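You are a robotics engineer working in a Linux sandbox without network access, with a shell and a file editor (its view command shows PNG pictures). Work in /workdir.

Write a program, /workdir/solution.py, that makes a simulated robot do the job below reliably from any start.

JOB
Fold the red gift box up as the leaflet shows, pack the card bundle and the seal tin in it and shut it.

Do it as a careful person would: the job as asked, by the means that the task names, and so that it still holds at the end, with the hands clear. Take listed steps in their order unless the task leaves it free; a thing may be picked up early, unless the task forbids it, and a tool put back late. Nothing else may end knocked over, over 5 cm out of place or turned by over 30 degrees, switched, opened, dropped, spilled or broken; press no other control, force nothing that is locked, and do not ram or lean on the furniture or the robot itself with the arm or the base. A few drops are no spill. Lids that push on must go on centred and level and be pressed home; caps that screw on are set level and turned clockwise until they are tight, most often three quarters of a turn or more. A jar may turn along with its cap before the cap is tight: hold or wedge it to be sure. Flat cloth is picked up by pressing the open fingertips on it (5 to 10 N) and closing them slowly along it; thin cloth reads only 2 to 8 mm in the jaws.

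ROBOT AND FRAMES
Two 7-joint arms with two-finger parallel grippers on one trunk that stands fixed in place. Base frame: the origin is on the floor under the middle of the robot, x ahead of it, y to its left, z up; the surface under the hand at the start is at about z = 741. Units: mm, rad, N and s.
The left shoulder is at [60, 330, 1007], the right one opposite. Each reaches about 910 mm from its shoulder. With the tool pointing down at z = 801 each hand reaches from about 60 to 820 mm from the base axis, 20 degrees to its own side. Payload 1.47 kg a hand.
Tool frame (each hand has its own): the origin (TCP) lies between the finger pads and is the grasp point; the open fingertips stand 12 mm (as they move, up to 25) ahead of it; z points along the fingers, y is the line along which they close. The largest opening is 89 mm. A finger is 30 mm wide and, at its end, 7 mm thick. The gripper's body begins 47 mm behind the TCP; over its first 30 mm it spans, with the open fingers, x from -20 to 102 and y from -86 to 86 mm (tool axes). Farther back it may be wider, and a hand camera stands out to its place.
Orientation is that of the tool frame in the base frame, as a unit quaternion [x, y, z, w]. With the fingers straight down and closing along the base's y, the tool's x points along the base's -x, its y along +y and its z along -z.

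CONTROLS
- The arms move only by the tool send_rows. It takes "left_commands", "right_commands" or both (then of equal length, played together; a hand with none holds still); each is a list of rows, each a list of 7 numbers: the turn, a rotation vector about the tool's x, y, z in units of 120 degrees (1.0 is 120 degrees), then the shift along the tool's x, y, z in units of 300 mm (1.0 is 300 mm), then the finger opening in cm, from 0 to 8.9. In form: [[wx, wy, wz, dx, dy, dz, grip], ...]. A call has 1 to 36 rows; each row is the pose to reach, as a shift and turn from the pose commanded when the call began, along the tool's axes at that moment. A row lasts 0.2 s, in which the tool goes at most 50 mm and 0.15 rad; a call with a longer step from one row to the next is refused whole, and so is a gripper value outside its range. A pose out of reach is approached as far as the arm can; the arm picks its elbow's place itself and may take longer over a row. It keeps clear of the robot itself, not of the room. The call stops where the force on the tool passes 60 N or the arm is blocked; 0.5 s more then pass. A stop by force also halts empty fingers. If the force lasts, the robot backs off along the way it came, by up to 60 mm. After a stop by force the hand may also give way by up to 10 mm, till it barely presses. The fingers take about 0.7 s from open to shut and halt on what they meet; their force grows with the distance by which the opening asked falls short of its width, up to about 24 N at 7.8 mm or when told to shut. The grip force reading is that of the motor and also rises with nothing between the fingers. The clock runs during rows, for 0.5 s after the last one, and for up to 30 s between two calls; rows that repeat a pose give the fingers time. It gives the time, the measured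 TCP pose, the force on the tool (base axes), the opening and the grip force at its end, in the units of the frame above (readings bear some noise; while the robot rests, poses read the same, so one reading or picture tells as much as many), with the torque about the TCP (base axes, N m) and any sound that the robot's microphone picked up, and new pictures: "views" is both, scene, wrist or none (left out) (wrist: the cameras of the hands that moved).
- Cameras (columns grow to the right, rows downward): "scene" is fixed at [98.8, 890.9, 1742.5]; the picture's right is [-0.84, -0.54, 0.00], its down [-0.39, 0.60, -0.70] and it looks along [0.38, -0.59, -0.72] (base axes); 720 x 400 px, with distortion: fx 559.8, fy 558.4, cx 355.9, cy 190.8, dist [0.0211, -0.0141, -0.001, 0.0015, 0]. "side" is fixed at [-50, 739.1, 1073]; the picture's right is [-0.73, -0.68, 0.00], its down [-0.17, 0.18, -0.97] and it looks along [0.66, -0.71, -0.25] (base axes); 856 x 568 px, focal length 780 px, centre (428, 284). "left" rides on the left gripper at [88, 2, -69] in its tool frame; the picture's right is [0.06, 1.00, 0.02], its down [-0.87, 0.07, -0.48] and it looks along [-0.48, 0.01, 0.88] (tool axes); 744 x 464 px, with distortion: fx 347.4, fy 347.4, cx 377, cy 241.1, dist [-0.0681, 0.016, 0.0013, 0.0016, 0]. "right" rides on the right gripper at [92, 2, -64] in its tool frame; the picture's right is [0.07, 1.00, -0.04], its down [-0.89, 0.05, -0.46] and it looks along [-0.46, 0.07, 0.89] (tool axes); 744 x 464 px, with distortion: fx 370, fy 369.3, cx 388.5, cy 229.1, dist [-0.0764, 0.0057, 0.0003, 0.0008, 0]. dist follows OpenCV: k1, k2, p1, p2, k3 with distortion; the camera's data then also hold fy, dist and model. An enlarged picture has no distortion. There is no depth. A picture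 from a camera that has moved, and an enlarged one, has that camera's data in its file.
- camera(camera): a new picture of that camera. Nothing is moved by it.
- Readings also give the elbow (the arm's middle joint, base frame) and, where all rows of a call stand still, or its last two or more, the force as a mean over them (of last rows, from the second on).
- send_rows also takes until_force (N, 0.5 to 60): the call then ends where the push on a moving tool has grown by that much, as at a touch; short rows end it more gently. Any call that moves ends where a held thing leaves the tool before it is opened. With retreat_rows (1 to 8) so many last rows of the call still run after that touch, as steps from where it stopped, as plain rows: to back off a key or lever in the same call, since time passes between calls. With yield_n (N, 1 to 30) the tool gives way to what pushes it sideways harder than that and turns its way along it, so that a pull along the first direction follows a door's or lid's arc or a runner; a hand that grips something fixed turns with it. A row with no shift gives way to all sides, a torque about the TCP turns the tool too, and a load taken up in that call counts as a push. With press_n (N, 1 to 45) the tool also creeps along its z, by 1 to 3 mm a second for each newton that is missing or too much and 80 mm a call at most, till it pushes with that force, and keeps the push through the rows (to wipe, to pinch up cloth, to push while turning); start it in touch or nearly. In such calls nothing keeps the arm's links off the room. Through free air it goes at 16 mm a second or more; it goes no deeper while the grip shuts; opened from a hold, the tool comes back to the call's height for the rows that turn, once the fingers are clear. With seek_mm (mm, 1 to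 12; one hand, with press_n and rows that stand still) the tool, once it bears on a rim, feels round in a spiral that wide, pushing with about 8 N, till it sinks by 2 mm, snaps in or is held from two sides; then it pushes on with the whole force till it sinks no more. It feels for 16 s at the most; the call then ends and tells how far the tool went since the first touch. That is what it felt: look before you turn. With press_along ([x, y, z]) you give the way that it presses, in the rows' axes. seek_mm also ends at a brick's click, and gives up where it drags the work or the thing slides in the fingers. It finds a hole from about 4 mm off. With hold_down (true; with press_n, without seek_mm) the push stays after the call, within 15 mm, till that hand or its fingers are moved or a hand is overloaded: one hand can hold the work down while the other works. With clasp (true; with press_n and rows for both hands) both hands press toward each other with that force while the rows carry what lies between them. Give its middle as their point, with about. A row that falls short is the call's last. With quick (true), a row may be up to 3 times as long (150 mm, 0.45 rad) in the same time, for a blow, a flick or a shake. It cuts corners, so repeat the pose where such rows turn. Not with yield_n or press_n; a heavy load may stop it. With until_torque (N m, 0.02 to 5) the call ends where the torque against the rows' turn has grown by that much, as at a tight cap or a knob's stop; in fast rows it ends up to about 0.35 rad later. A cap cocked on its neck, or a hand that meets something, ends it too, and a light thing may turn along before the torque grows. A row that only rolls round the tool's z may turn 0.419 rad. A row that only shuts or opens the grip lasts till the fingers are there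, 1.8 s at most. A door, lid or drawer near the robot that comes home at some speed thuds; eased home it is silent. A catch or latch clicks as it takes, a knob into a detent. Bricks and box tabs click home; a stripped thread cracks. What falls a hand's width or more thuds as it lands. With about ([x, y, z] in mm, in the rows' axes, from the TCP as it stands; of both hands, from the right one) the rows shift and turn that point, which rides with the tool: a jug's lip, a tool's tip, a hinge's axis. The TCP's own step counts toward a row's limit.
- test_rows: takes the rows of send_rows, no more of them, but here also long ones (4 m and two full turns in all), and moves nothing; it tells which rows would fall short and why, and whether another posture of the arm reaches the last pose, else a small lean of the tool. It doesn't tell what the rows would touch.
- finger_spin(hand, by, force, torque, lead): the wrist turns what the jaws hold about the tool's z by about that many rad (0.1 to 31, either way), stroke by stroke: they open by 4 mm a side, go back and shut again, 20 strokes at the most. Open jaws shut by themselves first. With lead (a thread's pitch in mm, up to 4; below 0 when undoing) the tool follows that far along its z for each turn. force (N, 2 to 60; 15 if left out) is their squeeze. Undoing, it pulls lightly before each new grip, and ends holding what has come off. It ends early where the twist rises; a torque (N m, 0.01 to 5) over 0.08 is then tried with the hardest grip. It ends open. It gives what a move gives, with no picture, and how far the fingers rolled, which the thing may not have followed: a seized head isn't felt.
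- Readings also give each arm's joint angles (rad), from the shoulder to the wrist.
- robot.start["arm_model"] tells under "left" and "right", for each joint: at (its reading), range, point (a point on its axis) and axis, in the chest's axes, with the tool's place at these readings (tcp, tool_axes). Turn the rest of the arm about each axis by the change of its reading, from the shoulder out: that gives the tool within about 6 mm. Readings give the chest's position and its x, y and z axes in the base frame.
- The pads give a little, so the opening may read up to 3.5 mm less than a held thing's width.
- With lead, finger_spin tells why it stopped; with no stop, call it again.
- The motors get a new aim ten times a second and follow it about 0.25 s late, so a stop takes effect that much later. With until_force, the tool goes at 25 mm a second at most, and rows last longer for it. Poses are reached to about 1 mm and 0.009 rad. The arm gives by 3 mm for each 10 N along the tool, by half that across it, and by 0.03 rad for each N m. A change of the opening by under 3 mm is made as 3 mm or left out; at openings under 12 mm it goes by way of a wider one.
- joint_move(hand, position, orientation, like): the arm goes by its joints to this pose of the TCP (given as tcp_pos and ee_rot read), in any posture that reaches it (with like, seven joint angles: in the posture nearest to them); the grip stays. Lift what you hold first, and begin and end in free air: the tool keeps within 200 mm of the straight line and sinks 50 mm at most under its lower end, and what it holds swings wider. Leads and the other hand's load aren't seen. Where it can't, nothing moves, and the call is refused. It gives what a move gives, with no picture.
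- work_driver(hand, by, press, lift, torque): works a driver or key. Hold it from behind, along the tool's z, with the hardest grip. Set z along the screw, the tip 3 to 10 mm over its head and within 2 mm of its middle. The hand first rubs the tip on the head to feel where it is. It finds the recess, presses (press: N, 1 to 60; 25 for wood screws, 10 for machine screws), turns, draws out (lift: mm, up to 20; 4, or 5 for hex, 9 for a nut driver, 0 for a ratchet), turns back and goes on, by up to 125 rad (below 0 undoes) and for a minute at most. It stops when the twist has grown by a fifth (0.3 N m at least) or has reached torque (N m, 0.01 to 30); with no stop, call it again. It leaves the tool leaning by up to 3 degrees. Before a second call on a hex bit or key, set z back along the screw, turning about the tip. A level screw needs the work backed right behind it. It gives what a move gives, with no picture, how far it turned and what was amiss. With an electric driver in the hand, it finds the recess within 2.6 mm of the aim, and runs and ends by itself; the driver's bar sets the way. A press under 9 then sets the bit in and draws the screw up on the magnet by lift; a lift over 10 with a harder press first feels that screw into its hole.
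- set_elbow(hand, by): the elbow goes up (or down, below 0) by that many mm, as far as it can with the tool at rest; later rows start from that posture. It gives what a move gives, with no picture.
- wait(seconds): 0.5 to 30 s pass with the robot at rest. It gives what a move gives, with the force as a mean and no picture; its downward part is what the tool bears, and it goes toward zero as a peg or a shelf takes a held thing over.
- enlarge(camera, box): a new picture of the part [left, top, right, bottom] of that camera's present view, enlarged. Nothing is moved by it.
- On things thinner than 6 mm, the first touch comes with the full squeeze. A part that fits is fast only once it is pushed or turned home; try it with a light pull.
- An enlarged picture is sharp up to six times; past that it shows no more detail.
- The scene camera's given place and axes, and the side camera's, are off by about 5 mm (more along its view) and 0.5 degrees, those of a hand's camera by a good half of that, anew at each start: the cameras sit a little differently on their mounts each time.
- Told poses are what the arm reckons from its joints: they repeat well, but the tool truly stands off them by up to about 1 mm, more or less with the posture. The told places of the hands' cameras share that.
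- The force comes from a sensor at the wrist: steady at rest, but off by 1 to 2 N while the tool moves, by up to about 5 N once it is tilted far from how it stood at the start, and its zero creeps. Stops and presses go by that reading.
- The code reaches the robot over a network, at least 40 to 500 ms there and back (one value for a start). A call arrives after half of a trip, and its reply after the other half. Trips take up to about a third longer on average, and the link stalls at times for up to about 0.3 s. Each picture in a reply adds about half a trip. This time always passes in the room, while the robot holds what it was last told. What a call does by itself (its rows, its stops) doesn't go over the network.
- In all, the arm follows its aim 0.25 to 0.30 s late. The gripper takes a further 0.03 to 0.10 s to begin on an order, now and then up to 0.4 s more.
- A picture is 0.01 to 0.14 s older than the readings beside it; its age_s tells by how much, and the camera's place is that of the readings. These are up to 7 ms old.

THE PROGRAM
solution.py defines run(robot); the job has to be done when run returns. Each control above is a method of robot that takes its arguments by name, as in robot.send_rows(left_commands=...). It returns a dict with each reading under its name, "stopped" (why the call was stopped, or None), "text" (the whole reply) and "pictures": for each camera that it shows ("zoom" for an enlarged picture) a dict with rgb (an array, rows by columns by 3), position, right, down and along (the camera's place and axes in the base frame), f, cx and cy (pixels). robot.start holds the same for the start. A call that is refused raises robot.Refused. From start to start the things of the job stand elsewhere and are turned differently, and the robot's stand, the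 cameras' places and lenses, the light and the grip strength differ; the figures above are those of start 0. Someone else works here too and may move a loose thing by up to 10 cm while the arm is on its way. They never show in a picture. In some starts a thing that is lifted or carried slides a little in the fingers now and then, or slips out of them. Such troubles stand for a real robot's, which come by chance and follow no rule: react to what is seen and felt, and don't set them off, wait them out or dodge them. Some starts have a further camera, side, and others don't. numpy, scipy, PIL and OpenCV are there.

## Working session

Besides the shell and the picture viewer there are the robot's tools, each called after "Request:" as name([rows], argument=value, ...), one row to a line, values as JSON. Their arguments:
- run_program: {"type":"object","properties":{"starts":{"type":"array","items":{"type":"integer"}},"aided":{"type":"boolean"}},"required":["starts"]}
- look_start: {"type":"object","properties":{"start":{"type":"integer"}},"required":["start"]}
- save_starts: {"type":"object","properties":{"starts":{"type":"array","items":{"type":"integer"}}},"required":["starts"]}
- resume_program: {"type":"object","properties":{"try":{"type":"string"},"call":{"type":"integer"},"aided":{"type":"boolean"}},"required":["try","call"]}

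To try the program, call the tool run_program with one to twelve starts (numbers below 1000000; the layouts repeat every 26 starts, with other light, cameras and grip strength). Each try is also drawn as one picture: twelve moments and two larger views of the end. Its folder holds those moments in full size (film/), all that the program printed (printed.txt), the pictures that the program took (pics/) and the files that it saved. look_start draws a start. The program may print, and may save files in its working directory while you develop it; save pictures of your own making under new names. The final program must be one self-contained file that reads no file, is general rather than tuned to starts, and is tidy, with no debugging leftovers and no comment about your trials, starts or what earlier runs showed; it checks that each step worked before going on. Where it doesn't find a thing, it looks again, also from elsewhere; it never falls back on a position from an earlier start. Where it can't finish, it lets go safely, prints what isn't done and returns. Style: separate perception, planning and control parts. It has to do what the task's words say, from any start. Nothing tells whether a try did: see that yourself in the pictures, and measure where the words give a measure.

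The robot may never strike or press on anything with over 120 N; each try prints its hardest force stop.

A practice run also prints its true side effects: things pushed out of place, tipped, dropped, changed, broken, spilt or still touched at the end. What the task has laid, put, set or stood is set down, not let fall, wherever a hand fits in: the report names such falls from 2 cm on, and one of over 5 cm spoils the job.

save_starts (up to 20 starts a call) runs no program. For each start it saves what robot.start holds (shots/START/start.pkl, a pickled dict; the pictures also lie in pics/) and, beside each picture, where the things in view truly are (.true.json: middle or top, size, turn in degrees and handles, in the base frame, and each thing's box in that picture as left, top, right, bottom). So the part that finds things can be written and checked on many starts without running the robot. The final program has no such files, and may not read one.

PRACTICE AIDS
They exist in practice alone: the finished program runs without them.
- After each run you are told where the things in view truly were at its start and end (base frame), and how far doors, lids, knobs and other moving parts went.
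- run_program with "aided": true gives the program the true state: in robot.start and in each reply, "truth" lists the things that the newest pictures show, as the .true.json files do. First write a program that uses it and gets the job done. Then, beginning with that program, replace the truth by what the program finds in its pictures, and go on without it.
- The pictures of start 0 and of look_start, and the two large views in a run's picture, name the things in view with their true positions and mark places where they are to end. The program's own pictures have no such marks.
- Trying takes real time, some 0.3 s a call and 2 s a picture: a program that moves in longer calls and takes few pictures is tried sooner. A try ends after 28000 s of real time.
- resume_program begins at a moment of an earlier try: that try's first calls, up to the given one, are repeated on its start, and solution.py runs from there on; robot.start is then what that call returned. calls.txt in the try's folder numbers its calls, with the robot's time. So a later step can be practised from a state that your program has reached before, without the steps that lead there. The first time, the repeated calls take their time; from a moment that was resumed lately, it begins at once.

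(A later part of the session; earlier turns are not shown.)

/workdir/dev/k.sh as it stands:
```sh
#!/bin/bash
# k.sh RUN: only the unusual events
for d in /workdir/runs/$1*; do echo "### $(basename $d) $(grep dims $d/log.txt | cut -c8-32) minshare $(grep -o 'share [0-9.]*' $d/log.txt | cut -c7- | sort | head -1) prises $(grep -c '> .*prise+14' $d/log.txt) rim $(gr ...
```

Request:
run_program(starts=[106,119,108,112])

```text
start 106: the program ran to its end; ended at 697 s after 282 calls; force stops 0; side effects: none; picture: runs/058_start106/film.png
truly, at the start (base frame, mm): red gift box middle [489.0, -80.0, 733.0], turned -44.0 degrees; card bundle middle [466.0, 249.0, 740.0], turned -122.0 degrees; red gift box inside top [491.0, -78.0, 735.0], turned -44.0 degrees; seal tin middle [559.0, -235.0, 741.0], turned -93.0 degrees; red gift box left back ear middle [475.0, 53.0, 733.0], turned to 0.0 degrees (shut 90.0, open 0.0); red gift box inner wall middle [394.0, -176.0, 733.0], turned to 0.0 degrees (shut 90.0, open 0.0); red gift box wall top middle [412.0, -158.0, 733.0], turned to -0.0 degrees (shut 90.0, open 0.0); red gift box front wall middle [430.0, -140.0, 733.0], turned to -0.0 degrees (shut 90.0, open 0.0); red gift box left lid wing middle [541.0, 105.0, 733.0], turned to 0.0 degrees (shut 90.0, open 0.0); red gift box right front ear middle [501.0, -215.0, 733.0], turned to -0.0 degrees (shut 90.0, open 0.0); red gift box left side middle [416.0, -7.0, 733.0], turned to 0.0 degrees (shut 90.0, open 0.0); red gift box left front ear middle [353.0, -70.0, 733.0], turned to -0.0 degrees (shut 90.0, open 0.0); red gift box right side middle [563.0, -152.0, 733.0], turned to 0.0 degrees (shut 90.0, open 0.0); red gift box back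 wall middle [549.0, -19.0, 733.0], turned to -0.0 degrees (shut 90.0, open 0.0); red gift box lid middle [605.0, 38.0, 733.0], turned to -0.0 degrees (shut 90.0, open 0.0); red gift box lid flap middle [658.0, 92.0, 733.0], turned to 0.0 degrees (shut 90.0, open 0.0)
truly, at the end (base frame, mm): red gift box middle [434.0, 0.0, 733.0], turned -90.0 degrees; card bundle middle [440.0, 34.0, 743.0], turned -180.0 degrees; red gift box left back ear middle [494.0, 56.0, 755.0], turned to 89.3 degrees (shut 90.0, open 0.0); red gift box right back ear middle [494.0, -57.0, 755.0], turned to 89.3 degrees (shut 90.0, open 0.0); red gift box back wall middle [498.0, -1.0, 755.0], turned to 87.0 degrees (shut 90.0, open 0.0); red gift box lid middle [441.0, 0.0, 779.0], turned to 91.6 degrees (shut 90.0, open 0.0); red gift box left lid wing middle [438.0, 76.0, 763.0], turned to 90.4 degrees (shut 90.0, open 0.0); red gift box right lid wing middle [438.0, -77.0, 763.0], turned to 90.2 degrees (shut 90.0, open 0.0); red gift box left side middle [434.0, 81.0, 755.0], turned to 89.7 degrees (shut 90.0, open 0.0); red gift box right side middle [434.0, -82.0, 755.0], turned to 89.7 degrees (shut 90.0, open 0.0); red gift box wall top middle [374.0, 0.0, 777.0], turned to 89.6 degrees (shut 90.0, open 0.0); red gift box lid flap middle [382.0, 0.0, 762.0], turned to 87.6 degrees (shut 90.0, open 0.0); red gift box left front ear middle [374.0, 52.0, 755.0], turned to 89.6 degrees (shut 90.0, open 0.0); red gift box inner wall middle [378.0, 0.0, 756.0], turned to 89.5 degrees (shut 90.0, open 0.0); red gift box front wall middle [370.0, 0.0, 755.0], turned to 89.3 degrees (shut 90.0, open 0.0); leaflet middle [955.0, 70.0, 865.0], turned -93.0 degrees
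truly, parts that move: red gift box left back ear turns from 90 (shut) to 0 (open) degrees: 0 at the start, -23 to 158.7 on the way, 89.3 at the end; red gift box inner wall turns from 90 (shut) to 0 (open) degrees: 0 at the start, -0.2 to 109 on the way, 89.5 at the end; red gift box wall top turns from 90 (shut) to 0 (open) degrees: -0 at the start, -0.1 to 97.9 on the way, 89.6 at the end; red gift box front wall turns from 90 (shut) to 0 (open) degrees: -0 at the start, -0 to 92.4 on the way, 89.3 at the end; red gift box left lid wing turns from 90 (shut) to 0 (open) degrees: 0 at the start, 0 to 155.1 on the way, 90.4 at the end; red gift box right front ear turns from 90 (shut) to 0 (open) degrees: -0 at the start, -21.4 to 154 on the way, 89.6 at the end; red gift box left side turns from 90 (shut) to 0 (open) degrees: 0 at the start, 0 to 144.2 on the way, 89.7 at the end; red gift box left front ear turns from 90 (shut) to 0 (open) degrees: -0 at the start, -23 to 153.6 on the way, 89.6 at the end
END True shutting the lid

start 119: the program ran to its end; ended at 657 s after 297 calls; force stops 0; side effects: none; picture: runs/058_start119/film.png
truly, at the start (base frame, mm): red gift box middle [570.0, 34.0, 751.0], turned -80.0 degrees; card bundle middle [569.0, 225.0, 757.0], turned -53.0 degrees; red gift box inside top [572.0, 34.0, 752.0], turned -80.0 degrees; seal tin middle [624.0, -302.0, 757.0], turned -64.0 degrees; red gift box left front ear middle [459.0, 120.0, 751.0], turned to -0.0 degrees (shut 90.0, open 0.0); red gift box left side middle [552.0, 137.0, 751.0], turned to 0.0 degrees (shut 90.0, open 0.0); red gift box right side middle [588.0, -69.0, 751.0], turned to 0.0 degrees (shut 90.0, open 0.0); red gift box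 right front ear middle [496.0, -86.0, 751.0], turned to -0.0 degrees (shut 90.0, open 0.0); red gift box wall top middle [455.0, 13.0, 751.0], turned to -0.0 degrees (shut 90.0, open 0.0); red gift box front wall middle [480.0, 18.0, 751.0], turned to -0.0 degrees (shut 90.0, open 0.0); red gift box inner wall middle [429.0, 9.0, 751.0], turned to 0.0 degrees (shut 90.0, open 0.0); red gift box right back ear middle [677.0, -53.0, 751.0], turned to 0.0 degrees (shut 90.0, open 0.0); red gift box left back ear middle [641.0, 152.0, 751.0], turned to 0.0 degrees (shut 90.0, open 0.0); stamp cleaner bottle middle [686.0, -504.0, 862.0], turned -158.0 degrees; red gift box back wall middle [659.0, 50.0, 751.0], turned to -0.0 degrees (shut 90.0, open 0.0); red gift box right lid wing middle [763.0, -28.0, 751.0], turned to 0.0 degrees (shut 90.0, open 0.0)
truly, at the end (base frame, mm): red gift box middle [484.0, 0.0, 751.0], turned -90.0 degrees; red gift box inside top [485.0, 0.0, 752.0], turned -90.0 degrees; seal tin middle [488.0, -33.0, 760.0], turned -141.0 degrees; red gift box left back ear middle [549.0, 56.0, 774.0], turned to 89.4 degrees (shut 90.0, open 0.0); red gift box right back ear middle [548.0, -56.0, 774.0], turned to 89.4 degrees (shut 90.0, open 0.0); red gift box back wall middle [553.0, 0.0, 774.0], turned to 87.3 degrees (shut 90.0, open 0.0); red gift box lid middle [491.0, 0.0, 796.0], turned to 93.6 degrees (shut 90.0, open 0.0); red gift box left lid wing middle [489.0, 78.0, 779.0], turned to 89.2 degrees (shut 90.0, open 0.0); red gift box right lid wing middle [488.0, -77.0, 779.0], turned to 88.4 degrees (shut 90.0, open 0.0); red gift box left side middle [484.0, 82.0, 774.0], turned to 89.6 degrees (shut 90.0, open 0.0); red gift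 box right side middle [483.0, -81.0, 774.0], turned to 89.6 degrees (shut 90.0, open 0.0); red gift box wall top middle [419.0, 1.0, 797.0], turned to 89.2 degrees (shut 90.0, open 0.0); red gift box left front ear middle [419.0, 53.0, 774.0], turned to 89.6 degrees (shut 90.0, open 0.0); red gift box lid flap middle [427.0, 1.0, 776.0], turned to 86.0 degrees (shut 90.0, open 0.0); red gift box inner wall middle [423.0, 1.0, 774.0], turned to 89.9 degrees (shut 90.0, open 0.0); red gift box front wall middle [415.0, 1.0, 774.0], turned to 89.4 degrees (shut 90.0, open 0.0)
truly, parts that move: red gift box left front ear turns from 90 (shut) to 0 (open) degrees: -0 at the start, -19.6 to 154.1 on the way, 89.6 at the end; red gift box left side turns from 90 (shut) to 0 (open) degrees: 0 at the start, 0 to 143 on the way, 89.6 at the end; red gift box right side turns from 90 (shut) to 0 (open) degrees: 0 at the start, 0 to 142.9 on the way, 89.6 at the end; red gift box right front ear turns from 90 (shut) to 0 (open) degrees: -0 at the start, -19.4 to 154.7 on the way, 89.6 at the end; red gift box wall top turns from 90 (shut) to 0 (open) degrees: -0 at the start, -0 to 96.1 on the way, 89.2 at the end; red gift box front wall turns from 90 (shut) to 0 (open) degrees: -0 at the start, -0 to 92.9 on the way, 89.4 at the end; red gift box inner wall turns from 90 (shut) to 0 (open) degrees: 0 at the start, -0.1 to 109 on the way, 89.9 at the end; red gift box right back ear turns from 90 (shut) to 0 (open) degrees: 0 at the start, -19.4 to 158.6 on the way, 89.4 at the end
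Packing the seal tin: the seal tin is not between the fingers
END True shutting the lid

start 108: the program ran to its end; ended at 724 s after 296 calls; force stops 0; side effects: none; picture: runs/058_start108/film.png
truly, at the start (base frame, mm): red gift box middle [460.0, -79.0, 738.0], turned -94.0 degrees; card bundle middle [427.0, 248.0, 745.0], turned -49.0 degrees; red gift box inside top [462.0, -79.0, 740.0], turned -94.0 degrees; seal tin middle [384.0, -285.0, 745.0], turned -55.0 degrees; red gift box right back ear middle [542.0, -197.0, 738.0], turned to 0.0 degrees (shut 90.0, open 0.0); red gift box right lid wing middle [631.0, -192.0, 738.0], turned to 0.0 degrees (shut 90.0, open 0.0); red gift box right side middle [453.0, -192.0, 738.0], turned to -0.0 degrees (shut 90.0, open 0.0); red gift box left side middle [467.0, 33.0, 738.0], turned to -0.0 degrees (shut 90.0, open 0.0); red gift box back wall middle [550.0, -85.0, 738.0], turned to -0.0 degrees (shut 90.0, open 0.0); red gift box left front ear middle [373.0, 39.0, 738.0], turned to -0.0 degrees (shut 90.0, open 0.0); red gift box lid middle [635.0, -91.0, 738.0], turned to -0.0 degrees (shut 90.0, open 0.0); red gift box left back ear middle [557.0, 27.0, 738.0], turned to 0.0 degrees (shut 90.0, open 0.0); red gift box right front ear middle [358.0, -185.0, 738.0], turned to -0.0 degrees (shut 90.0, open 0.0); red gift box lid flap middle [716.0, -96.0, 738.0], turned to 0.0 degrees (shut 90.0, open 0.0); red gift box front wall middle [370.0, -73.0, 738.0], turned to -0.0 degrees (shut 90.0, open 0.0); red gift box wall top middle [342.0, -72.0, 738.0], turned to -0.0 degrees (shut 90.0, open 0.0)
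truly, at the end (base frame, mm): red gift box middle [433.0, 0.0, 738.0], turned -91.0 degrees; seal tin middle [436.0, -34.0, 748.0], turned -132.0 degrees; red gift box right back ear middle [496.0, -63.0, 762.0], turned to 89.4 degrees (shut 90.0, open 0.0); red gift box left back ear middle [497.0, 61.0, 762.0], turned to 89.4 degrees (shut 90.0, open 0.0); red gift box back wall middle [500.0, -1.0, 762.0], turned to 87.3 degrees (shut 90.0, open 0.0); red gift box lid middle [440.0, 0.0, 786.0], turned to 92.8 degrees (shut 90.0, open 0.0); red gift box right lid wing middle [436.0, -85.0, 768.0], turned to 89.4 degrees (shut 90.0, open 0.0); red gift box left lid wing middle [438.0, 84.0, 768.0], turned to 89.6 degrees (shut 90.0, open 0.0); red gift box right side middle [432.0, -89.0, 762.0], turned to 89.7 degrees (shut 90.0, open 0.0); red gift box left side middle [434.0, 88.0, 762.0], turned to 89.7 degrees (shut 90.0, open 0.0); red gift box wall top middle [370.0, 0.0, 786.0], turned to 89.8 degrees (shut 90.0, open 0.0); red gift box lid flap middle [378.0, 0.0, 766.0], turned to 86.8 degrees (shut 90.0, open 0.0); red gift box left front ear middle [370.0, 57.0, 762.0], turned to 89.6 degrees (shut 90.0, open 0.0); red gift box inner wall middle [373.0, 0.0, 762.0], turned to 89.4 degrees (shut 90.0, open 0.0); red gift box front wall middle [366.0, 0.0, 762.0], turned to 89.4 degrees (shut 90.0, open 0.0); leaflet middle [890.0, -17.0, 869.0], turned -95.0 degrees
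truly, parts that move: red gift box right back ear turns from 90 (shut) to 0 (open) degrees: 0 at the start, -23.7 to 161.3 on the way, 89.4 at the end; red gift box right lid wing turns from 90 (shut) to 0 (open) degrees: 0 at the start, 0 to 154.3 on the way, 89.4 at the end; red gift box right side turns from 90 (shut) to 0 (open) degrees: -0 at the start, -0 to 144.5 on the way, 89.7 at the end; red gift box left side turns from 90 (shut) to 0 (open) degrees: -0 at the start, -0 to 145.1 on the way, 89.7 at the end; red gift box back wall turns from 90 (shut) to 0 (open) degrees: -0 at the start, -0.6 to 90.6 on the way, 87.3 at the end; red gift box left front ear turns from 90 (shut) to 0 (open) degrees: -0 at the start, -25.4 to 153 on the way, 89.6 at the end; red gift box lid turns from 90 (shut) to 0 (open) degrees: -0 at the start, -1.6 to 92.8 on the way, 92.8 at the end; red gift box left back ear turns from 90 (shut) to 0 (open) degrees: 0 at the start, -25.4 to 158.3 on the way, 89.4 at the end
Packing the seal tin: the seal tin is not between the fingers
END True shutting the lid

start 112: the program ran to its end; ended at 610 s after 284 calls; force stops 1, the hardest at 65 N; side effects: none; picture: runs/058_start112/film.png
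truly, at the start (base frame, mm): red gift box middle [483.0, 6.0, 734.0], turned -88.0 degrees; card bundle middle [513.0, 234.0, 741.0], turned -112.0 degrees; red gift box inside top [485.0, 6.0, 735.0], turned -88.0 degrees; seal tin middle [455.0, -260.0, 741.0], turned -99.0 degrees; red gift box right front ear middle [399.0, -98.0, 734.0], turned to -0.0 degrees (shut 90.0, open 0.0); red gift box right side middle [487.0, -95.0, 734.0], turned to -0.0 degrees (shut 90.0, open 0.0); red gift box left front ear middle [393.0, 105.0, 734.0], turned to -0.0 degrees (shut 90.0, open 0.0); red gift box left side middle [480.0, 108.0, 734.0], turned to -0.0 degrees (shut 90.0, open 0.0); red gift box right back ear middle [571.0, -93.0, 734.0], turned to 0.0 degrees (shut 90.0, open 0.0); red gift box front wall middle [399.0, 3.0, 734.0], turned to -0.0 degrees (shut 90.0, open 0.0); red gift box wall top middle [373.0, 3.0, 734.0], turned to -0.0 degrees (shut 90.0, open 0.0); red gift box left back ear middle [564.0, 110.0, 734.0], turned to 0.0 degrees (shut 90.0, open 0.0); red gift box inner wall middle [347.0, 2.0, 734.0], turned to 0.0 degrees (shut 90.0, open 0.0); red gift box back wall middle [568.0, 9.0, 734.0], turned to -0.0 degrees (shut 90.0, open 0.0); red gift box right lid wing middle [653.0, -79.0, 734.0], turned to 0.0 degrees (shut 90.0, open 0.0); red gift box left lid wing middle [647.0, 102.0, 734.0], turned to 0.0 degrees (shut 90.0, open 0.0)
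truly, at the end (base frame, mm): red gift box middle [434.0, -3.0, 734.0], turned -90.0 degrees; card bundle middle [441.0, 31.0, 744.0], turned 180.0 degrees; red gift box inside top [436.0, -3.0, 735.0], turned -90.0 degrees; seal tin middle [440.0, -36.0, 744.0], turned -171.0 degrees; red gift box left back ear middle [494.0, 51.0, 756.0], turned to 89.4 degrees (shut 90.0, open 0.0); red gift box right back ear middle [493.0, -57.0, 756.0], turned to 89.4 degrees (shut 90.0, open 0.0); red gift box back wall middle [498.0, -3.0, 756.0], turned to 87.2 degrees (shut 90.0, open 0.0); red gift box lid middle [441.0, -3.0, 778.0], turned to 93.3 degrees (shut 90.0, open 0.0); red gift box left lid wing middle [440.0, 72.0, 762.0], turned to 89.7 degrees (shut 90.0, open 0.0); red gift box right lid wing middle [438.0, -77.0, 762.0], turned to 89.3 degrees (shut 90.0, open 0.0); red gift box left side middle [435.0, 77.0, 756.0], turned to 89.7 degrees (shut 90.0, open 0.0); red gift box right side middle [434.0, -82.0, 756.0], turned to 89.7 degrees (shut 90.0, open 0.0); red gift box wall top middle [375.0, -2.0, 779.0], turned to 88.8 degrees (shut 90.0, open 0.0); leaflet middle [853.0, 44.0, 865.0], turned -82.0 degrees; red gift box left front ear middle [376.0, 49.0, 756.0], turned to 89.6 degrees (shut 90.0, open 0.0); red gift box lid flap middle [383.0, -2.0, 759.0], turned to 86.2 degrees (shut 90.0, open 0.0)
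truly, parts that move: red gift box right front ear turns from 90 (shut) to 0 (open) degrees: -0 at the start, -23.8 to 154.5 on the way, 89.6 at the end; red gift box right side turns from 90 (shut) to 0 (open) degrees: -0 at the start, -0 to 144.5 on the way, 89.7 at the end; red gift box left front ear turns from 90 (shut) to 0 (open) degrees: -0 at the start, -24 to 153.7 on the way, 89.6 at the end; red gift box left side turns from 90 (shut) to 0 (open) degrees: -0 at the start, -0 to 144.6 on the way, 89.7 at the end; red gift box right back ear turns from 90 (shut) to 0 (open) degrees: 0 at the start, -23.8 to 157.9 on the way, 89.4 at the end; red gift box front wall turns from 90 (shut) to 0 (open) degrees: -0 at the start, -0 to 92.6 on the way, 89.3 at the end; red gift box wall top turns from 90 (shut) to 0 (open) degrees: -0 at the start, -0 to 98.2 on the way, 88.8 at the end; red gift box left back ear turns from 90 (shut) to 0 (open) degrees: 0 at the start, -23.9 to 159.5 on the way, 89.4 at the end
The back wall: a move was stopped in row 7 (left hand): the force on the tool passed its limit at 65 N (the readings are from after the stop); the commanded pose is now the measured one
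END True shutting the lid
```

```bash
cd /workdir && dev/k.sh 058; grep -n -B14 -A12 "passed its limit" runs/058_start112/log.txt | cut -c1-220 | head -80
```

```text
### 058_start106 [163.2 126.3  43.8 730.9] minshare 0.81 prises 6 rim 1
[1 bring 485 0] [11 bring 408 0] 17: END True shutting the lid t 693.9 real 789
### 058_start108 [176.8 132.5  48.  736.6] minshare 0.80 prises 6 rim 1
[1 bring 458 0] [11 bring 390 0] 16:  PRINT Packing the seal tin: the seal tin is not between the fingers
16:  RETRY packing the seal tin
17: END True shutting the lid t 720.5 real 818
### 058_start112 [158.8 124.9  45.  731.5] minshare 0.79 prises 6 rim 1
[11 bring 407 0] 14:   ! 209 stopped in row 7 (left hand): the force on the tool passed its limit at 65 N (the readings are from after the stop); the c
14:  PRINT The back wall: a move was stopped in row 7 (left hand): the force on the tool passed its limit at 65 N (the readings are fr
14:  RETRY the back wall
17: END True shutting the lid t 607.9 real 697
### 058_start119 [163.9 135.9  45.8 748.9] minshare 0.72 prises 6 rim 1
[1 bring 564 0] [11 bring 402 0] 16:  PRINT Packing the seal tin: the seal tin is not between the fingers
16:  RETRY packing the seal tin
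17: END True shutting the lid t 655.1 real 742
164-  . 193 prise+11 r[283.1 -37.4  30.2] F[-0.1 -0.1  0.3] w0
165-  . 194 prise+13 r[283.4 -38.2   4.4] F[-0.1  0.2 -0.3] w0
166-  > 195 prise+14 r[273.5 -37.6   0. ] F[10.6 -1.   4.6] w0
167-  > 196 prise+19 r[253.3 -39.5  23.2] F[6.2 0.  4.4] w0
168-  > 197 prise+21 r[278.9 -38.1  24.2] F[-0.1  0.   0.5] w0
169-  > 198 fold_flap+5 r[230.1 -37.8  28.3] F[ 3.6  0.6 -0.9] w0
170-  > 200 fold_flap+5 r[282.5 -37.9  43.8] F[ 0.2 -0.2 -0.1] w0
171-  . 201 survey+4 l[248.7  73.8 224.5] F[-0.1  0.  -0.1] w0 r[249.5 -74.  225. ] F[0.  0.  0.3] w0
172- S 203 share 0.94 box[405.4   0.7  -1. ] lf(58) rfe(74)
173-== 14 the back wall call 203 t 429.6 real 507
174-  . 204 pinch_tray+2 l[-58.4   0.1  59.7] F[-0.1 -0.1  0.1] w30 r[139.4 -74.2 224.8] F[ 0.   0.1 -0.2] w0
175-  > 206 pinch_tray+5 l[-57.9  -0.8  13.8] F[ 0.1 -0.1  0.2] w10
176-  > 207 raise_back+8 l[-58.   -0.1  71. ] F[ 0.1 -0.1 -0.3] w10
177-  . 208 raise_back+11 r[186.3 -64.9  18.9] F[ 0.3 -1.9  0.2] w0
178:  ! 209 stopped in row 7 (left hand): the force on the tool passed its limit at 65 N (the readings are from after the stop); the commanded pose is now the mea
179-  > 209 raise_back+13 l[-51.   -6.4  44.2] F[ 0.7 -0.5  0.8] w10
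180-  # 211 box[435.   0.   0.]
181: PRINT The back wall: a move was stopped in row 7 (left hand): the force on the tool passed its limit at 65 N (the readings are from after the stop); the commanded pose is now the measured one
182-  > 212 let_go+7 l[-59.9   1.3  61.5] F[ 0.3  0.2 -0.2] w9
183-  ! 213 stopped in row 6 (left hand): the force on the tool changed by as much as was asked; the commanded pose now lies on the row's line, as far along as th
184-  > 213 let_go+8 l[-59.1   0.4  44.3] F[0.2 0.1 0.8] w9
185-  > 214 let_go+10 l[-59.3   0.7  43.9] F[0.2 0.1 0.4] w19
186-  . 215 survey+4 l[-30.3  73.1 225.5] F[ 0.1 -0.1  0.3] w0 r[-30.2 -74.  225.1] F[-0.2  1.7 -0.5] w0
187- S 217 share 0.98 box[433.9   8.7   2.8] bw(18) rfe(81)
188- RETRY the back wall
189-  # 218 box[433.9   8.7   2.8]
190-  . 219 pinch_tray+2 l[-59.5   1.   59.5] F[0.1 0.4 0. ] w30 r[139.8 -74.3 225. ] F[0.2 0.  0.1] w0
191-  > 221 pinch_tray+5 l[-58.7   0.9  13.5] F[ 0.  -0.1 -0. ] w10
192-  > 222 raise_back+8 l[-58.2   0.2  71.1] F[-0.1 -0.3 -0.6] w10
193-  > 223 raise_back+11 r[187.2 -65.5  19.2] F[ 0.7 -3.1  0.5] w0
```

```bash
cd /workdir && for s in 119 108; do echo $s; grep -n -B12 -A12 "not between" runs/058_start$s/log.txt | cut -c1-200; done
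```

```text
119
211-  . 245 survey+4 l[-29.9  73.6 224.9] F[-0.1  0.2  0.2] w0 r[-30.9 -74.4 225. ] F[ 0.2 -0.1 -0.1] w0
212- S 247 share 0.93 box[445.   -0.3  -0.2]
213-== 16 packing the seal tin call 247 t 545.0 real 617
214-  . 248 pick+5 l[ 54.4 190.4 234.4] F[ 0.   0.  -0.3] w0
215-  . 249 seek+8 r[ 206.5 -301.5  251.3] F[ 0.   0.  -0.2] w89
216-  i seal tin (array([ 623.6, -302.5,  765.9]), -2, 50.5, 1.14) None
217-  . 251 pick+9 r[ 178.9 -301.3  107.5] F[-0.3  0.2  0.1] w89
218-  i seal tin (array([ 623.6, -302.5,  765.9]), 8, 51.0, 1.13) None
219-  . 253 pick+14 r[ 179.6 -301.8   36.2] F[ 0.1 -0.2  0.3] w79
220-  > 254 pick+15 r[ 179.9 -301.8   10.5] F[0.3 0.1 0. ] w79
221-  > 255 pick+17 r[ 179.9 -301.8    2.1] F[0.2 0.  0.1] w35
222-  # 257 box[445.   -0.3  -0.2]
223: PRINT Packing the seal tin: the seal tin is not between the fingers
224-  . 258 survey+4 l[-30.1  74.  224.8] F[-0.1 -0.1  0.1] w0 r[-29.7 -74.1 225. ] F[ 0.1 -0.1 -0.1] w0
225- S 260 share 0.93 box[445.1  -0.3  -0.1]
226- RETRY packing the seal tin
227-  # 261 box[445.1  -0.3  -0.1]
228-  . 262 pick+5 l[ 55.3 190.8 235.1] F[0.  0.2 0. ] w0
229-  . 263 seek+8 r[ 204.3 -302.3  251.8] F[ 0.   0.1 -0.3] w89
230-  i seal tin (array([ 553.1, -359. ,  765.9]), 10, 51.5, 1.15) None
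231-  . 265 pick+9 r[ 108.6 -358.5  107.1] F[-0.1  0.1  0.2] w89
232-  i seal tin (array([ 553.6, -358.5,  765.9]), 1, 51.0, 1.18) None
233-  . 267 pick+14 r[ 109.2 -358.4   35.4] F[0.2 0.  0.5] w79
234-  > 268 pick+15 r[ 109.3 -358.6   10.9] F[-0.3 -0.3 -0.5] w79
235-  > 269 pick+17 r[ 109.2 -358.6    4.6] F[-0.3 -0.2 -0.3] w52
108
210-== 16 packing the seal tin call 243 t 595.8 real 665
211-  . 244 mend_postures+5 l[  3.1 171.1 254.9] F[-0.3  0.   0.2] w0
212-  . 246 mend_postures+7 l[-30.8  74.8 224.2] F[0.3 0.1 0.1] w0
213-  . 247 pick+5 l[ 62.5 190.7 234.6] F[-0.3 -0.1 -0.3] w0
214-  . 248 seek+8 r[ -26.9 -287.2  252.8] F[ 0.   0.5 -0.1] w89
215-  i seal tin (array([ 383.3, -286. ,  753.6]), 0, 49.0, 1.15) None
216-  . 250 pick+9 r[ -51.1 -285.2  106.4] F[-0.1 -0.3 -0.1] w89
217-  i seal tin (array([ 384.3, -285.5,  753.6]), -2, 50.0, 1.18) None
218-  . 252 pick+14 r[ -50.3 -285.3   34.5] F[ 0.3 -0.2  0.2] w77
219-  > 253 pick+15 r[ -49.3 -285.    10.1] F[-0.1  0.3 -0.3] w77
220-  > 254 pick+17 r[ -49.3 -285.     2.4] F[-0.1  0.  -0.1] w35
221-  # 256 box[436.1  -1.   -0.4]
222: PRINT Packing the seal tin: the seal tin is not between the fingers
223-  . 257 survey+4 l[-30.3  74.1 224.6] F[0.1 0.2 0.2] w0 r[-29.7 -73.2 225.4] F[ 0.  -0.1 -0.2] w0
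224- S 259 share 0.93 box[436.1  -0.8  -0.5]
225- RETRY packing the seal tin
226-  # 260 box[436.1  -0.8  -0.5]
227-  . 261 pick+5 l[ 62.3 191.1 235.1] F[ 0.2  0.1 -0.1] w0
228-  . 262 seek+8 r[ -25.2 -286.   251.9] F[0.1 0.4 0. ] w89
229-  i seal tin (array([ 363.3, -215. ,  753.6]), -7, 49.0, 1.14) None
230-  . 264 pick+9 r[ -71.1 -214.7  106.7] F[ 0.  -0.3 -0.1] w89
231-  i seal tin (array([ 364.3, -215.5,  753.6]), 0, 49.5, 1.17) None
232-  . 266 pick+14 r[ -70.2 -216.    35.1] F[0.2 0.1 0. ] w77
233-  > 267 pick+15 r[ -70.2 -215.8   10.1] F[-0.2 -0.1  0.6] w77
234-  > 268 pick+17 r[ -70.2 -215.9    4.3] F[-0.3 -0.1  0.8] w51
```

```bash
cd /workdir && ls runs/058_start112/ runs/058_start112/film | head -70; cat dev/show.py; sed -n 1,75p dev/hook.py; sed -n 193,200p runs/058_start112/log.txt
```

```text
runs/058_start112/:
c003.pkl
c004.pkl
c006.pkl
c007.pkl
c009.pkl
c010.pkl
c012.pkl
c013.pkl
c017.pkl
c019.pkl
c020.pkl
c022.pkl
c034.pkl
c035.pkl
c037.pkl
c049.pkl
c050.pkl
c052.pkl
c059.pkl
c060.pkl
c062.pkl
c069.pkl
c070.pkl
c072.pkl
c081.pkl
c082.pkl
c084.pkl
c101.pkl
c102.pkl
c104.pkl
c111.pkl
c112.pkl
c114.pkl
c121.pkl
c122.pkl
c124.pkl
c134.pkl
c135.pkl
c140.pkl
c148.pkl
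c149.pkl
c151.pkl
c156.pkl
c157.pkl
c159.pkl
c171.pkl
c172.pkl
c174.pkl
c186.pkl
c187.pkl
c190.pkl
c202.pkl
c203.pkl
c205.pkl
c216.pkl
c217.pkl
c220.pkl
c230.pkl
c231.pkl
c234.pkl
c236.pkl
c241.pkl
c245.pkl
c247.pkl
c248.pkl
c251.pkl
c253.pkl
c258.pkl
c262.pkl
import sys,glob,cv2,numpy as np,os
# show.py RUN[:n,n,..] ...   montage of the dev snapshots
ims=[]
for a in sys.argv[1:]:
    r,_,ns=a.partition(':'); d=glob.glob(f'/workdir/runs/{r}*')[0]
    fs=sorted(glob.glob(d+'/v*.jpg'))
    fs=[f for f in fs if int(os.path.basename(f)[1:4]) in eval(f'[{ns}]')] if ns else fs[-1:]
    ims+=[(r+' '+os.path.basename(f)[:-4],cv2.imread(f)) for f in fs]
n=2 if len(ims)<=4 else 3; out=[]
for t,i in ims:
    i=cv2.resize(i,(1200//n,800//n),interpolation=cv2.INTER_AREA); i=(255*(i/255.)**0.75).astype('uint8'); cv2.putText(i,t,(5,20),0,.6,(0,255,255),2); out.append(i)
while len(out)%n: out.append(out[0]*0)
cv2.imwrite('/tmp/m.png',np.vstack([np.hstack(out[k:k+n]) for k in range(0,len(out),n)]))


# ======================= dev hooks
import pickle, sys, traceback, time as _time
np.set_printoptions(precision=1,suppress=True,linewidth=200)
LOG=open('log.txt','w'); DATA=[]
def log(*a): print(*a,file=LOG,flush=True)
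def ab(n): return ''.join(w[0] for w in n.split())
def truth(r): return {t['name'].replace('red gift box ',''):t for t in r.get('truth',[])}
class Spy:
    def __init__(s,robot):
        s.r=robot; s.start=dict(robot.start); s.Refused=robot.Refused; s.n=CALL0; s.T={}; s.old={}; s.k=0
        if STATE: s.start['arm_model']=STATE['arm_model']
    def __getattr__(s,name):
        def f(**kw):
            s.n+=1; r=getattr(s.r,name)(**kw); J=s.job
            if name!='camera' and name!='enlarge': s.T={}
            s.T.update(truth(r))
            if name=='camera' and kw['camera'] in HANDS:
                h=kw['camera']; q={**J.arms.reply,**r}; p=dict(r['pictures'][h]); p['rgb']=cv2.imencode('.webp',p['rgb'],[cv2.IMWRITE_WEBP_QUALITY,101])[1]; q['pictures']={h:p}
                pickle.dump((q,dict(J.carton or {}),dict(J.mounts)),open(f'c{s.n:03d}.pkl','wb'))
            return r
        return f
def tline(J,full=False):
    s=J.robot; T=s.T; c=J.carton; out=[]
    if 'red gift box' in T:
        b=T['red gift box']; out.append(f"box{np.array([c.x,c.y,c.yaw])} err{np.array([c.x-b['centre'][0],c.y-b['centre'][1],wrap(c.yaw-b['yaw']-90)])}"+(f" tilt{b['tilt']}" if b['tilt'] else ''))
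    else: out.append(f"box{np.array([c.x,c.y,c.yaw])}")
    for n in c.pattern():
        if n in T and 'now' in T[n]:
            v=round(T[n]['now'])
            if abs(v-s.old.get(n,0))>2 or (full and abs(c[n]-v)>8 and abs(c[n]-s.old.get('e'+n,-99))>4): out.append(f"{ab(n)}={v}"+(f"({c[n]:.0f})" if full else '')); s.old[n]=v; s.old['e'+n]=c[n]
        elif full and not T and abs(c[n]-s.old.get(n,0))>4: out.append(f"{ab(n)}({c[n]:.0f})"); s.old[n]=c[n]
    return ' '.join(out)
def snap(J,tag):
    s=J.robot
    if 'cam' not in vars(s):
        try: s.camname='side'; s.cam=s.camera(camera='side')['pictures']['side']
        except Exception: s.camname='scene'; s.cam=s.camera(camera='scene')['pictures']['scene']
    cam=s.cam; d=J.carton.to_base((40,0,45))-cam['position']; z=d@cam['along']; u=cam['cx']+cam['f']*(d@cam['right'])/z; v=cam['cy']+cam['f']*(d@cam['down'])/z
    H,W=cam['rgb'].shape[:2]; k=W/H; w=min(cam['f']*140/z,H/2-2); u=np.clip(u,k*w+1,W-k*w-1); v=np.clip(v,w+1,H-w-1)
    r=s.enlarge(camera=s.camname,box=[int(u-k*w),int(v-w),int(u+k*w),int(v+w)])
    cv2.imwrite(f'v{s.n:03d}_{tag}.jpg',r['pictures']['zoom']['rgb'][:,:,::-1]); log('  #',s.n,tline(J))
_move=Arms.move
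def move(self,paths,step=40,**o):
    f=sys._getframe(1); free=f.f_code.co_name=='travel'
    while f.f_code.co_name in('travel','look_from','crease'): f=f.f_back
    tag=f'{f.f_code.co_name}+{f.f_lineno-f.f_code.co_firstlineno}'
    if tag in SPLIT and max(map(len,paths.values()))>SPLIT[tag]:
        k=SPLIT[tag]
        for i in range(0,max(map(len,paths.values())),k):
            _move(self,{h:p[i:i+k] or p[-1:] for h,p in paths.items()},step,**o); J=self.robot.job
            log('  >',self.robot.n,tag,i,*[f"{h[0]}{J.carton.from_base(self.measured(h).position+self.measured(h).axes[:,2]*tip_length(self.measured(h).opening))} F{self.force(h)} w{self.reply[h+'_width']:.0f}" for h in paths]); snap(J,tag)
        return False
    try: return _move(self,paths,step,**o)
    finally:
        J=self.robot.job; r=self.reply; c=J.carton
        DATA.append((tag,{h:tuple(p) for h,p in self.aim.items()},{k:v for k,v in r.items() if k not in('pictures','truth')}))
        def tip(h):
            m=self.measured(h); p=m.position+m.axes[:,2]*tip_length(m.opening); return c.from_base(p) if c else p
        big=any(np.linalg.norm(self.force(h))>2.5 for h in paths)
        log('  .' if free and not big else '  >',self.robot.n,tag,*[f"{h[0]}{tip(h)} F{self.force(h)} w{r[h+'_width']:.0f}" for h in paths])
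        if not free and any(tag.startswith(w) for w in WATCH): snap(J,tag)
Arms.move=move
_send=Arms._send
def send(self,rows,o):
    _send(self,rows,o)
    for l in self.reply['text'].split('\n'):
        if not l.startswith(('left_','right_','clock','chest','left joints','right joints','stops so far','hardest press')): log('  ~' if 'left the tool' in l else '  !',self.robot.n,l[:150].replace('; the commanded pose is now the measured one',''))
Arms._send=send
_survey=Job.survey
def survey(self,*a,**k):
    _survey(self,*a,**k); log(' S',self.robot.n,f'share {SHARE[-1]:.2f}',tline(self,True))
Job.survey=survey
SHARE=[]; _fe=fit_edges
  > 223 raise_back+11 r[187.2 -65.5  19.2] F[ 0.7 -3.1  0.5] w0
  > 224 raise_back+13 l[-58.3   0.4  13.4] F[-1.1  1.3  5.6] w10
  > 225 raise_back+15 r[ 58.4 -66.2  92.2] F[ 6.5  0.  -0.2] w0
  > 227 raise_back+15 r[150.7 -93.7 124.3] F[-1.3  2.7 -0.3] w0
  > 228 release_tray+2 l[-58.2   0.6 100. ] F[ 0.2 -0.2 -0.1] w30
  > 229 survey+4 l[-29.6  73.8 225.2] F[ 0.1 -0.3 -0.1] w0 r[-31.2 -73.7 224.7] F[-1.2  3.3 -0.6] w0
 S 231 share 0.95 box[436.2  -0.7  -0.5] bw(45) l(5)
== 15 packing the card bundle call 231 t 488.2 real 577
```

```bash
cd /workdir && cat src/c_plan.py
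```

```text
# ---------------------------------------------------------------------------- planning

Pose = namedtuple('Pose', 'position axes opening')
Flap = namedtuple('Flap', 'crease way length yaw by_side', defaults=(0, False))
SHOULDER = np.array([60.0, 330.0])
EASY_REACH = 695


def upright(hand, tip, heading, opening):
    """Fingers down. The camera is toward the robot at heading 0, inward at 90, outward at 270."""
    return Pose(np.asarray(tip, float) + Z * tip_length(opening),
                turn(Z, SIGN[hand] * heading) @ DOWN, opening)


def shifted(pose, shift):
    return pose._replace(position=pose.position + shift)


def clearance(pose, points):
    """The least distance between the hand and the points."""
    local = ((points - pose.position) @ pose.axes)[:, None]
    blocks = hand_blocks(pose.opening)
    return np.linalg.norm(local - np.clip(local, blocks[:, 0], blocks[:, 1]), axis=2).min()


def footprint(item):
    """Points round the item's top, in the base frame."""
    outline = item_pattern(item.name)[0] * item.width
    return item.top + outline @ turn(Z, item.yaw)[:, :2].T


def free_lane(carton, items):
    """The y nearest to the robot's middle at which the blank leaves room for fingers at both sides."""
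    half, low, high = carton.W / 2 + carton.H + 46, -45, 45
    for item in items:
        ys = footprint(item)[:, 1]
        if carton.from_base(item.top)[1] > 0:
            high = min(high, ys.min() - half)
        else:
            low = max(low, ys.max() + half)
    return np.clip(np.clip(0, low, high) if low < high else (low + high) / 2, -45, 45)


def choose_grasp(hand, item, obstacles):
    """The heading and opening that keep the hand clearest, with its camera best away from the robot."""
    if item.name == 'seal tin':
        headings = np.arange(90, 271, 15)
    else:
        headings = [h for h in SIGN[hand] * item.yaw % 180 + np.array([0, 180]) if h < 285]

    def merit(grasp):
        room = clearance(upright(hand, item.top - Z * 11, *grasp), obstacles)
        return min(room, 20) - abs(grasp[0] - 200) / 100 + grasp[1] / 20

    return max(product(headings, item.width + np.array([10, 18, 28])), key=merit)


class Planner:
    """Paths of one hand in the carton's frame, with y and turns mirrored for the right hand.

    Unturned, the fingers point down and close along x, with the camera on the hand's own side.
    """

    def __init__(self, carton, hand):
        self.carton, self.sign = carton, SIGN[hand]
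        self.w, self.d, self.h = carton.W / 2, carton.D / 2, carton.H

    def way(self, vector):
        return self.carton.axes @ (np.asarray(vector, float) * (1, self.sign, 1))

    def at(self, point, opening=0, spot=(0, 0), lean=0, pitch=0, yaw=0):
        """The pose that puts a spot of the fingertips' plane on a point."""
        k = self.sign
        frame = self.carton.axes @ turn(Z, k * yaw) @ turn(Y, pitch) @ turn(X, -k * lean)
        to_tcp = frame @ (-spot[0], -k * spot[1], tip_length(opening))
        return Pose(self.carton.origin + self.way(point) + to_tcp, frame @ turn(Z, -90 * k) @ DOWN, opening)

    def lookout(self, x):
        pose = self.at((x, 74, 225))
        return shifted(pose, X * (np.clip(pose.position[0], 340, 660) - pose.position[0]))

    def aside(self, yaw=0):
        """Out of the other hand's way, and far enough from the shoulder to turn with the elbow in."""
        pose = self.at((0, 190, 235), yaw=yaw)
        return shifted(pose, X * (500 - pose.position[0]))

    def hold(self, x, y=None, pitch=0):
        """On a flat panel, leaning outward to leave room for the other hand."""
        return self.at((x, y or self.w - 27, CARD), spot=(0, PAD_HALF_WIDTH), lean=15, pitch=pitch)

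    def by_inner_wall(self, out, z):
        """The shut fingers' narrow side faces the side edge of the flat inner wall."""
        return self.at((-self.d - .73 * self.w - 15, self.w - 4.3 + out, z), spot=(0, -PAD_HALF_WIDTH))

    def side(self):
        return Flap((0, self.w), Y, self.h)

    def whole_front(self):
        """It is taken by its side edge, as its three creases would bow under a push on its end."""
        return Flap((-self.d, self.w - 4.5), -X, 2 * self.h - 12, by_side=True)

    def wing(self):
        crease = self.d + self.h + .62 * self.carton.lid_length, self.w - 4.5
        return Flap(crease, Y, self.carton.flap)

    def tuck(self):
        crease = self.d + self.h + self.carton.lid_length, 38
        return Flap(crease, X, self.carton.flap, yaw=-90)

    def edge_normal(self, flap, angle):
        c, s = cos_sin(angle)
        return self.way(Y if flap.by_side else flap.way * c + Z * s)

    def beside(self, flap, out, height):
        """The shut fingers' narrow side faces the flap's edge, so far out from the crease."""
        point = np.array([*flap.crease, height]) + flap.way * out
        return self.at(point, spot=(PAD_THICKNESS * flap.by_side, -PAD_HALF_WIDTH), yaw=flap.yaw)

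    def on_edge(self, flap, angle):
        c, s = cos_sin(angle)
        return self.beside(flap, flap.length * c + 1.5 * s, 1.5 + flap.length * s - 1.5 * c)

    def fold(self, flap, angle):
        """From under a flap that stands a little open to the given angle, and the way back."""
        lap = 10
        radius = flap.length - lap

        def under(a):
            c, s = cos_sin(a)
            return self.beside(flap, flap.length * c + 1.5 * s - 5, max(1.8, 1.5 + flap.length * s - lap))

        def over(a, r):
            c, s = cos_sin(a)
            return self.beside(flap, r * c - s, 1.5 + r * s - .5 * c)

        there = [self.beside(flap, flap.length + 7, z) for z in (12, 5, 1.8)]
        there += [under(a) for a in np.linspace(8, 85, 12)]
        there += [over(a, radius) for a in np.linspace(95, angle, int(angle - 95) // 12 + 2)]
        back = [over(a, radius) for a in np.linspace(angle, .4 * angle, 7)]
        return there, back + [over(.4 * angle, flap.length + 25)]

    def ear(self, end, angle):
        """Round the outside of the front (-1) or back (1) ear, and the way back."""
        def behind(a, z):
            c, s = cos_sin(a)
            stand_off = 1.5 + max(PAD_HALF_WIDTH * abs(c) + PAD_THICKNESS * abs(s), 8 * abs(c) + 13.2 * abs(s))
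            return self.at((end * (self.d - 3.3 + 35 * c + stand_off * s), self.w - 35 * s + stand_off * c, z), lean=3)

        there = [behind(-35, 75), behind(-35, 20)] + [behind(a, 10) for a in np.linspace(-15, angle, 14)]
        return there, [behind(a, 10) for a in np.linspace(angle, 50, 8)] + [behind(50, 75)]

    def astride(self, z, outer, inner):
        """The pads' faces stand so far behind the front crease; the hand leans off the other one."""
        return self.at((-self.d + (outer + inner) / 2, self.w - 20, z), max(0, inner - outer),
                       spot=(0, PAD_HALF_WIDTH), lean=11)

    def roll(self):
        """The backs of the shut fingers raise the front wall and lay the inner wall over the ears."""
        def backs(x, z):
            return self.astride(z, x - PAD_THICKNESS, x - PAD_THICKNESS)

        def rising(a):
            c, s = cos_sin(a)
            return backs(-(2 * self.h + 6) * c - 9.5, (2 * self.h + 6) * s - np.interp(a, (40, 85), (16, 12)))

        def rolling(a):
            c, s = cos_sin(a)
            radius, off = self.h - np.interp(a, (95, 180), (12, 3)), 1.5 + max(0, 7.4 * s + 8 * c)
            return backs(-radius * c - off * s, self.h + 6 + radius * s - off * c)

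        return [rising(a) for a in np.linspace(18, 85, 14)] + [rolling(a) for a in np.linspace(95, 180, 12)]

    def dip(self, angle, shut=False):
        """A fingertip takes the inner wall below the level; if open, the other one backs the front wall."""
        (c, s), radius = cos_sin(angle), self.h - 19
        x, z = RIM + radius * c + 1.5 * s, self.h + 1.5 - radius * s - 2 * c
        if shut:
            return self.astride(z - 3, x + PAD_THICKNESS - 2, x + PAD_THICKNESS - 2)
        return self.astride(z, np.interp(angle, (15, 35), (-9, -1.5)), x)

    def straddle(self, z):
        """Opens at a height, and takes the front wall and the slanting inner wall near the floor."""
        return ([self.astride(z, -10, 44)] * 3 + [self.astride(5.5, *faces) for faces in (
            (-10, 44), (-10, 44), (-5, 39), (-2, 34), (-2, 29), (-2, 29))])

    def squeeze(self):
        return ([self.astride(z, -1.5, inner) for z, inner in ((5.5, 25), (6, 21), (7, 17), (8, 13))]
                + [self.astride(z, RIM / 2, RIM / 2) for z in (8, 8, 8, 8, 5)])

    def unstraddle(self, inner):
        return [self.astride(z, -18, inner) for z in (6, 6, 6, self.h + 25)]

    def on_rim(self):
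        """As near the middle as the other hand, astride of the wall, allows."""
        return self.at((-self.d + RIM / 2 + 1, max(32, 113 - self.w), self.h + CARD),
                       spot=(0, PAD_HALF_WIDTH), lean=11)

    def pinch(self, z, opening):
        return self.at((-self.d + RIM / 2, 0, z), opening)

    def scoop(self, edge, angle, out=0):
        """The slanted shut fingers carry the lid's edge at y = edge round the back crease."""
        c, s = cos_sin(angle)
        radius = self.h + .64 * self.carton.lid_length
        return self.at((self.d + radius * c + 1.5 * s + 12, edge - 12 + out, max(19, radius * s - 27)),
                       pitch=-43, yaw=-90)

    def on_open_lid(self, angle):
        c, s = cos_sin(angle)
        radius = self.h + .7 * self.carton.lid_length
        return self.at((self.d + radius * c - 1.5 * s, self.w - 30, 1.5 + radius * s + 1.5 * c),
                       spot=(PAD_THICKNESS, PAD_HALF_WIDTH), lean=15)

    def before_front(self, x, z, lean=35):
        """Both fingertips point at the front wall from the robot's side; x counts from its crease."""
        return self.at((x - self.d, 0, z), 76, (0, -PAD_HALF_WIDTH), lean=lean, yaw=-270)

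    @property
    def lid_span(self):
        return min(80, self.carton.lid_length - 45)

    def lid_angle(self, gap):
        """The lid's angle at which the hanging tuck flap ends so far above the rim."""
        return np.degrees(np.arccos((self.carton.flap + gap) / self.carton.lid_length))

    def raise_lid(self, angle):
        """From behind, the lid goes up and over to the angle; then the fingers spread on it."""
        length, bend = self.carton.lid_length, self.carton['lid']
        radius = self.lid_span + 2 * PAD_THICKNESS + 5

        def front(x, z, opening=0, pitch=0, lean=0):
            return self.at((x, 0, z), opening, (-opening / 2 - PAD_THICKNESS, 0), lean, pitch)

        def behind_end(wall):
            (c, s), (lc, ls) = cos_sin(wall), cos_sin(wall + bend)
            lap = np.interp(wall + bend, (55, 89), (13, length - radius))
            return self.d + self.h * c + length * lc + 8, 1.5 + self.h * s + length * ls - lap

        def on_lid(a, opening=0, pitch=0):
            c, s = cos_sin(a)
            return front(self.d - radius * s + 1.5 * c - 1.5 + max(0, 7.4 * c - 8 * s),
                         1.5 + self.h + radius * c + 1.5 * s, opening, pitch)

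        walls = np.linspace(min(self.carton['back wall'], 89 - bend), 89 - bend, 10)
        end_x, end_z = behind_end(walls[0])
        approach = [front(end_x + 25, end_z + rise, lean=lean) for rise, lean in ((55, 18), (0, 10))]
        path = [front(*behind_end(a)) for a in walls]
        path += [on_lid(a) for a in np.linspace(8, angle, 10)]
        path += [on_lid(angle, self.lid_span * u, (90 - angle) * u) for u in np.linspace(0, 1, 11)]
        return approach, path

    def across_lid(self, angle):
        """One fingertip at the lid's crease keeps the back wall up; the other bears on the lid."""
        c, s = cos_sin(angle)
        return self.at((self.d - 5 * s - 1.5, 0, 1.5 + self.h + 5 * c + 1.5 * s), self.lid_span,
                       (self.lid_span / 2 + PAD_THICKNESS, 0), pitch=91 - angle)

    def on_tuck(self, lid, tuck):
        (c, s), (tc, ts) = cos_sin(lid), cos_sin(lid + tuck)
        length, radius = self.carton.lid_length, self.carton.flap - 16
        return self.before_front(2 * self.d - length * s - radius * ts + 1.5 * tc,
                                 1.5 + self.h + length * c + radius * tc + 1.5 * ts, lean=30)
```

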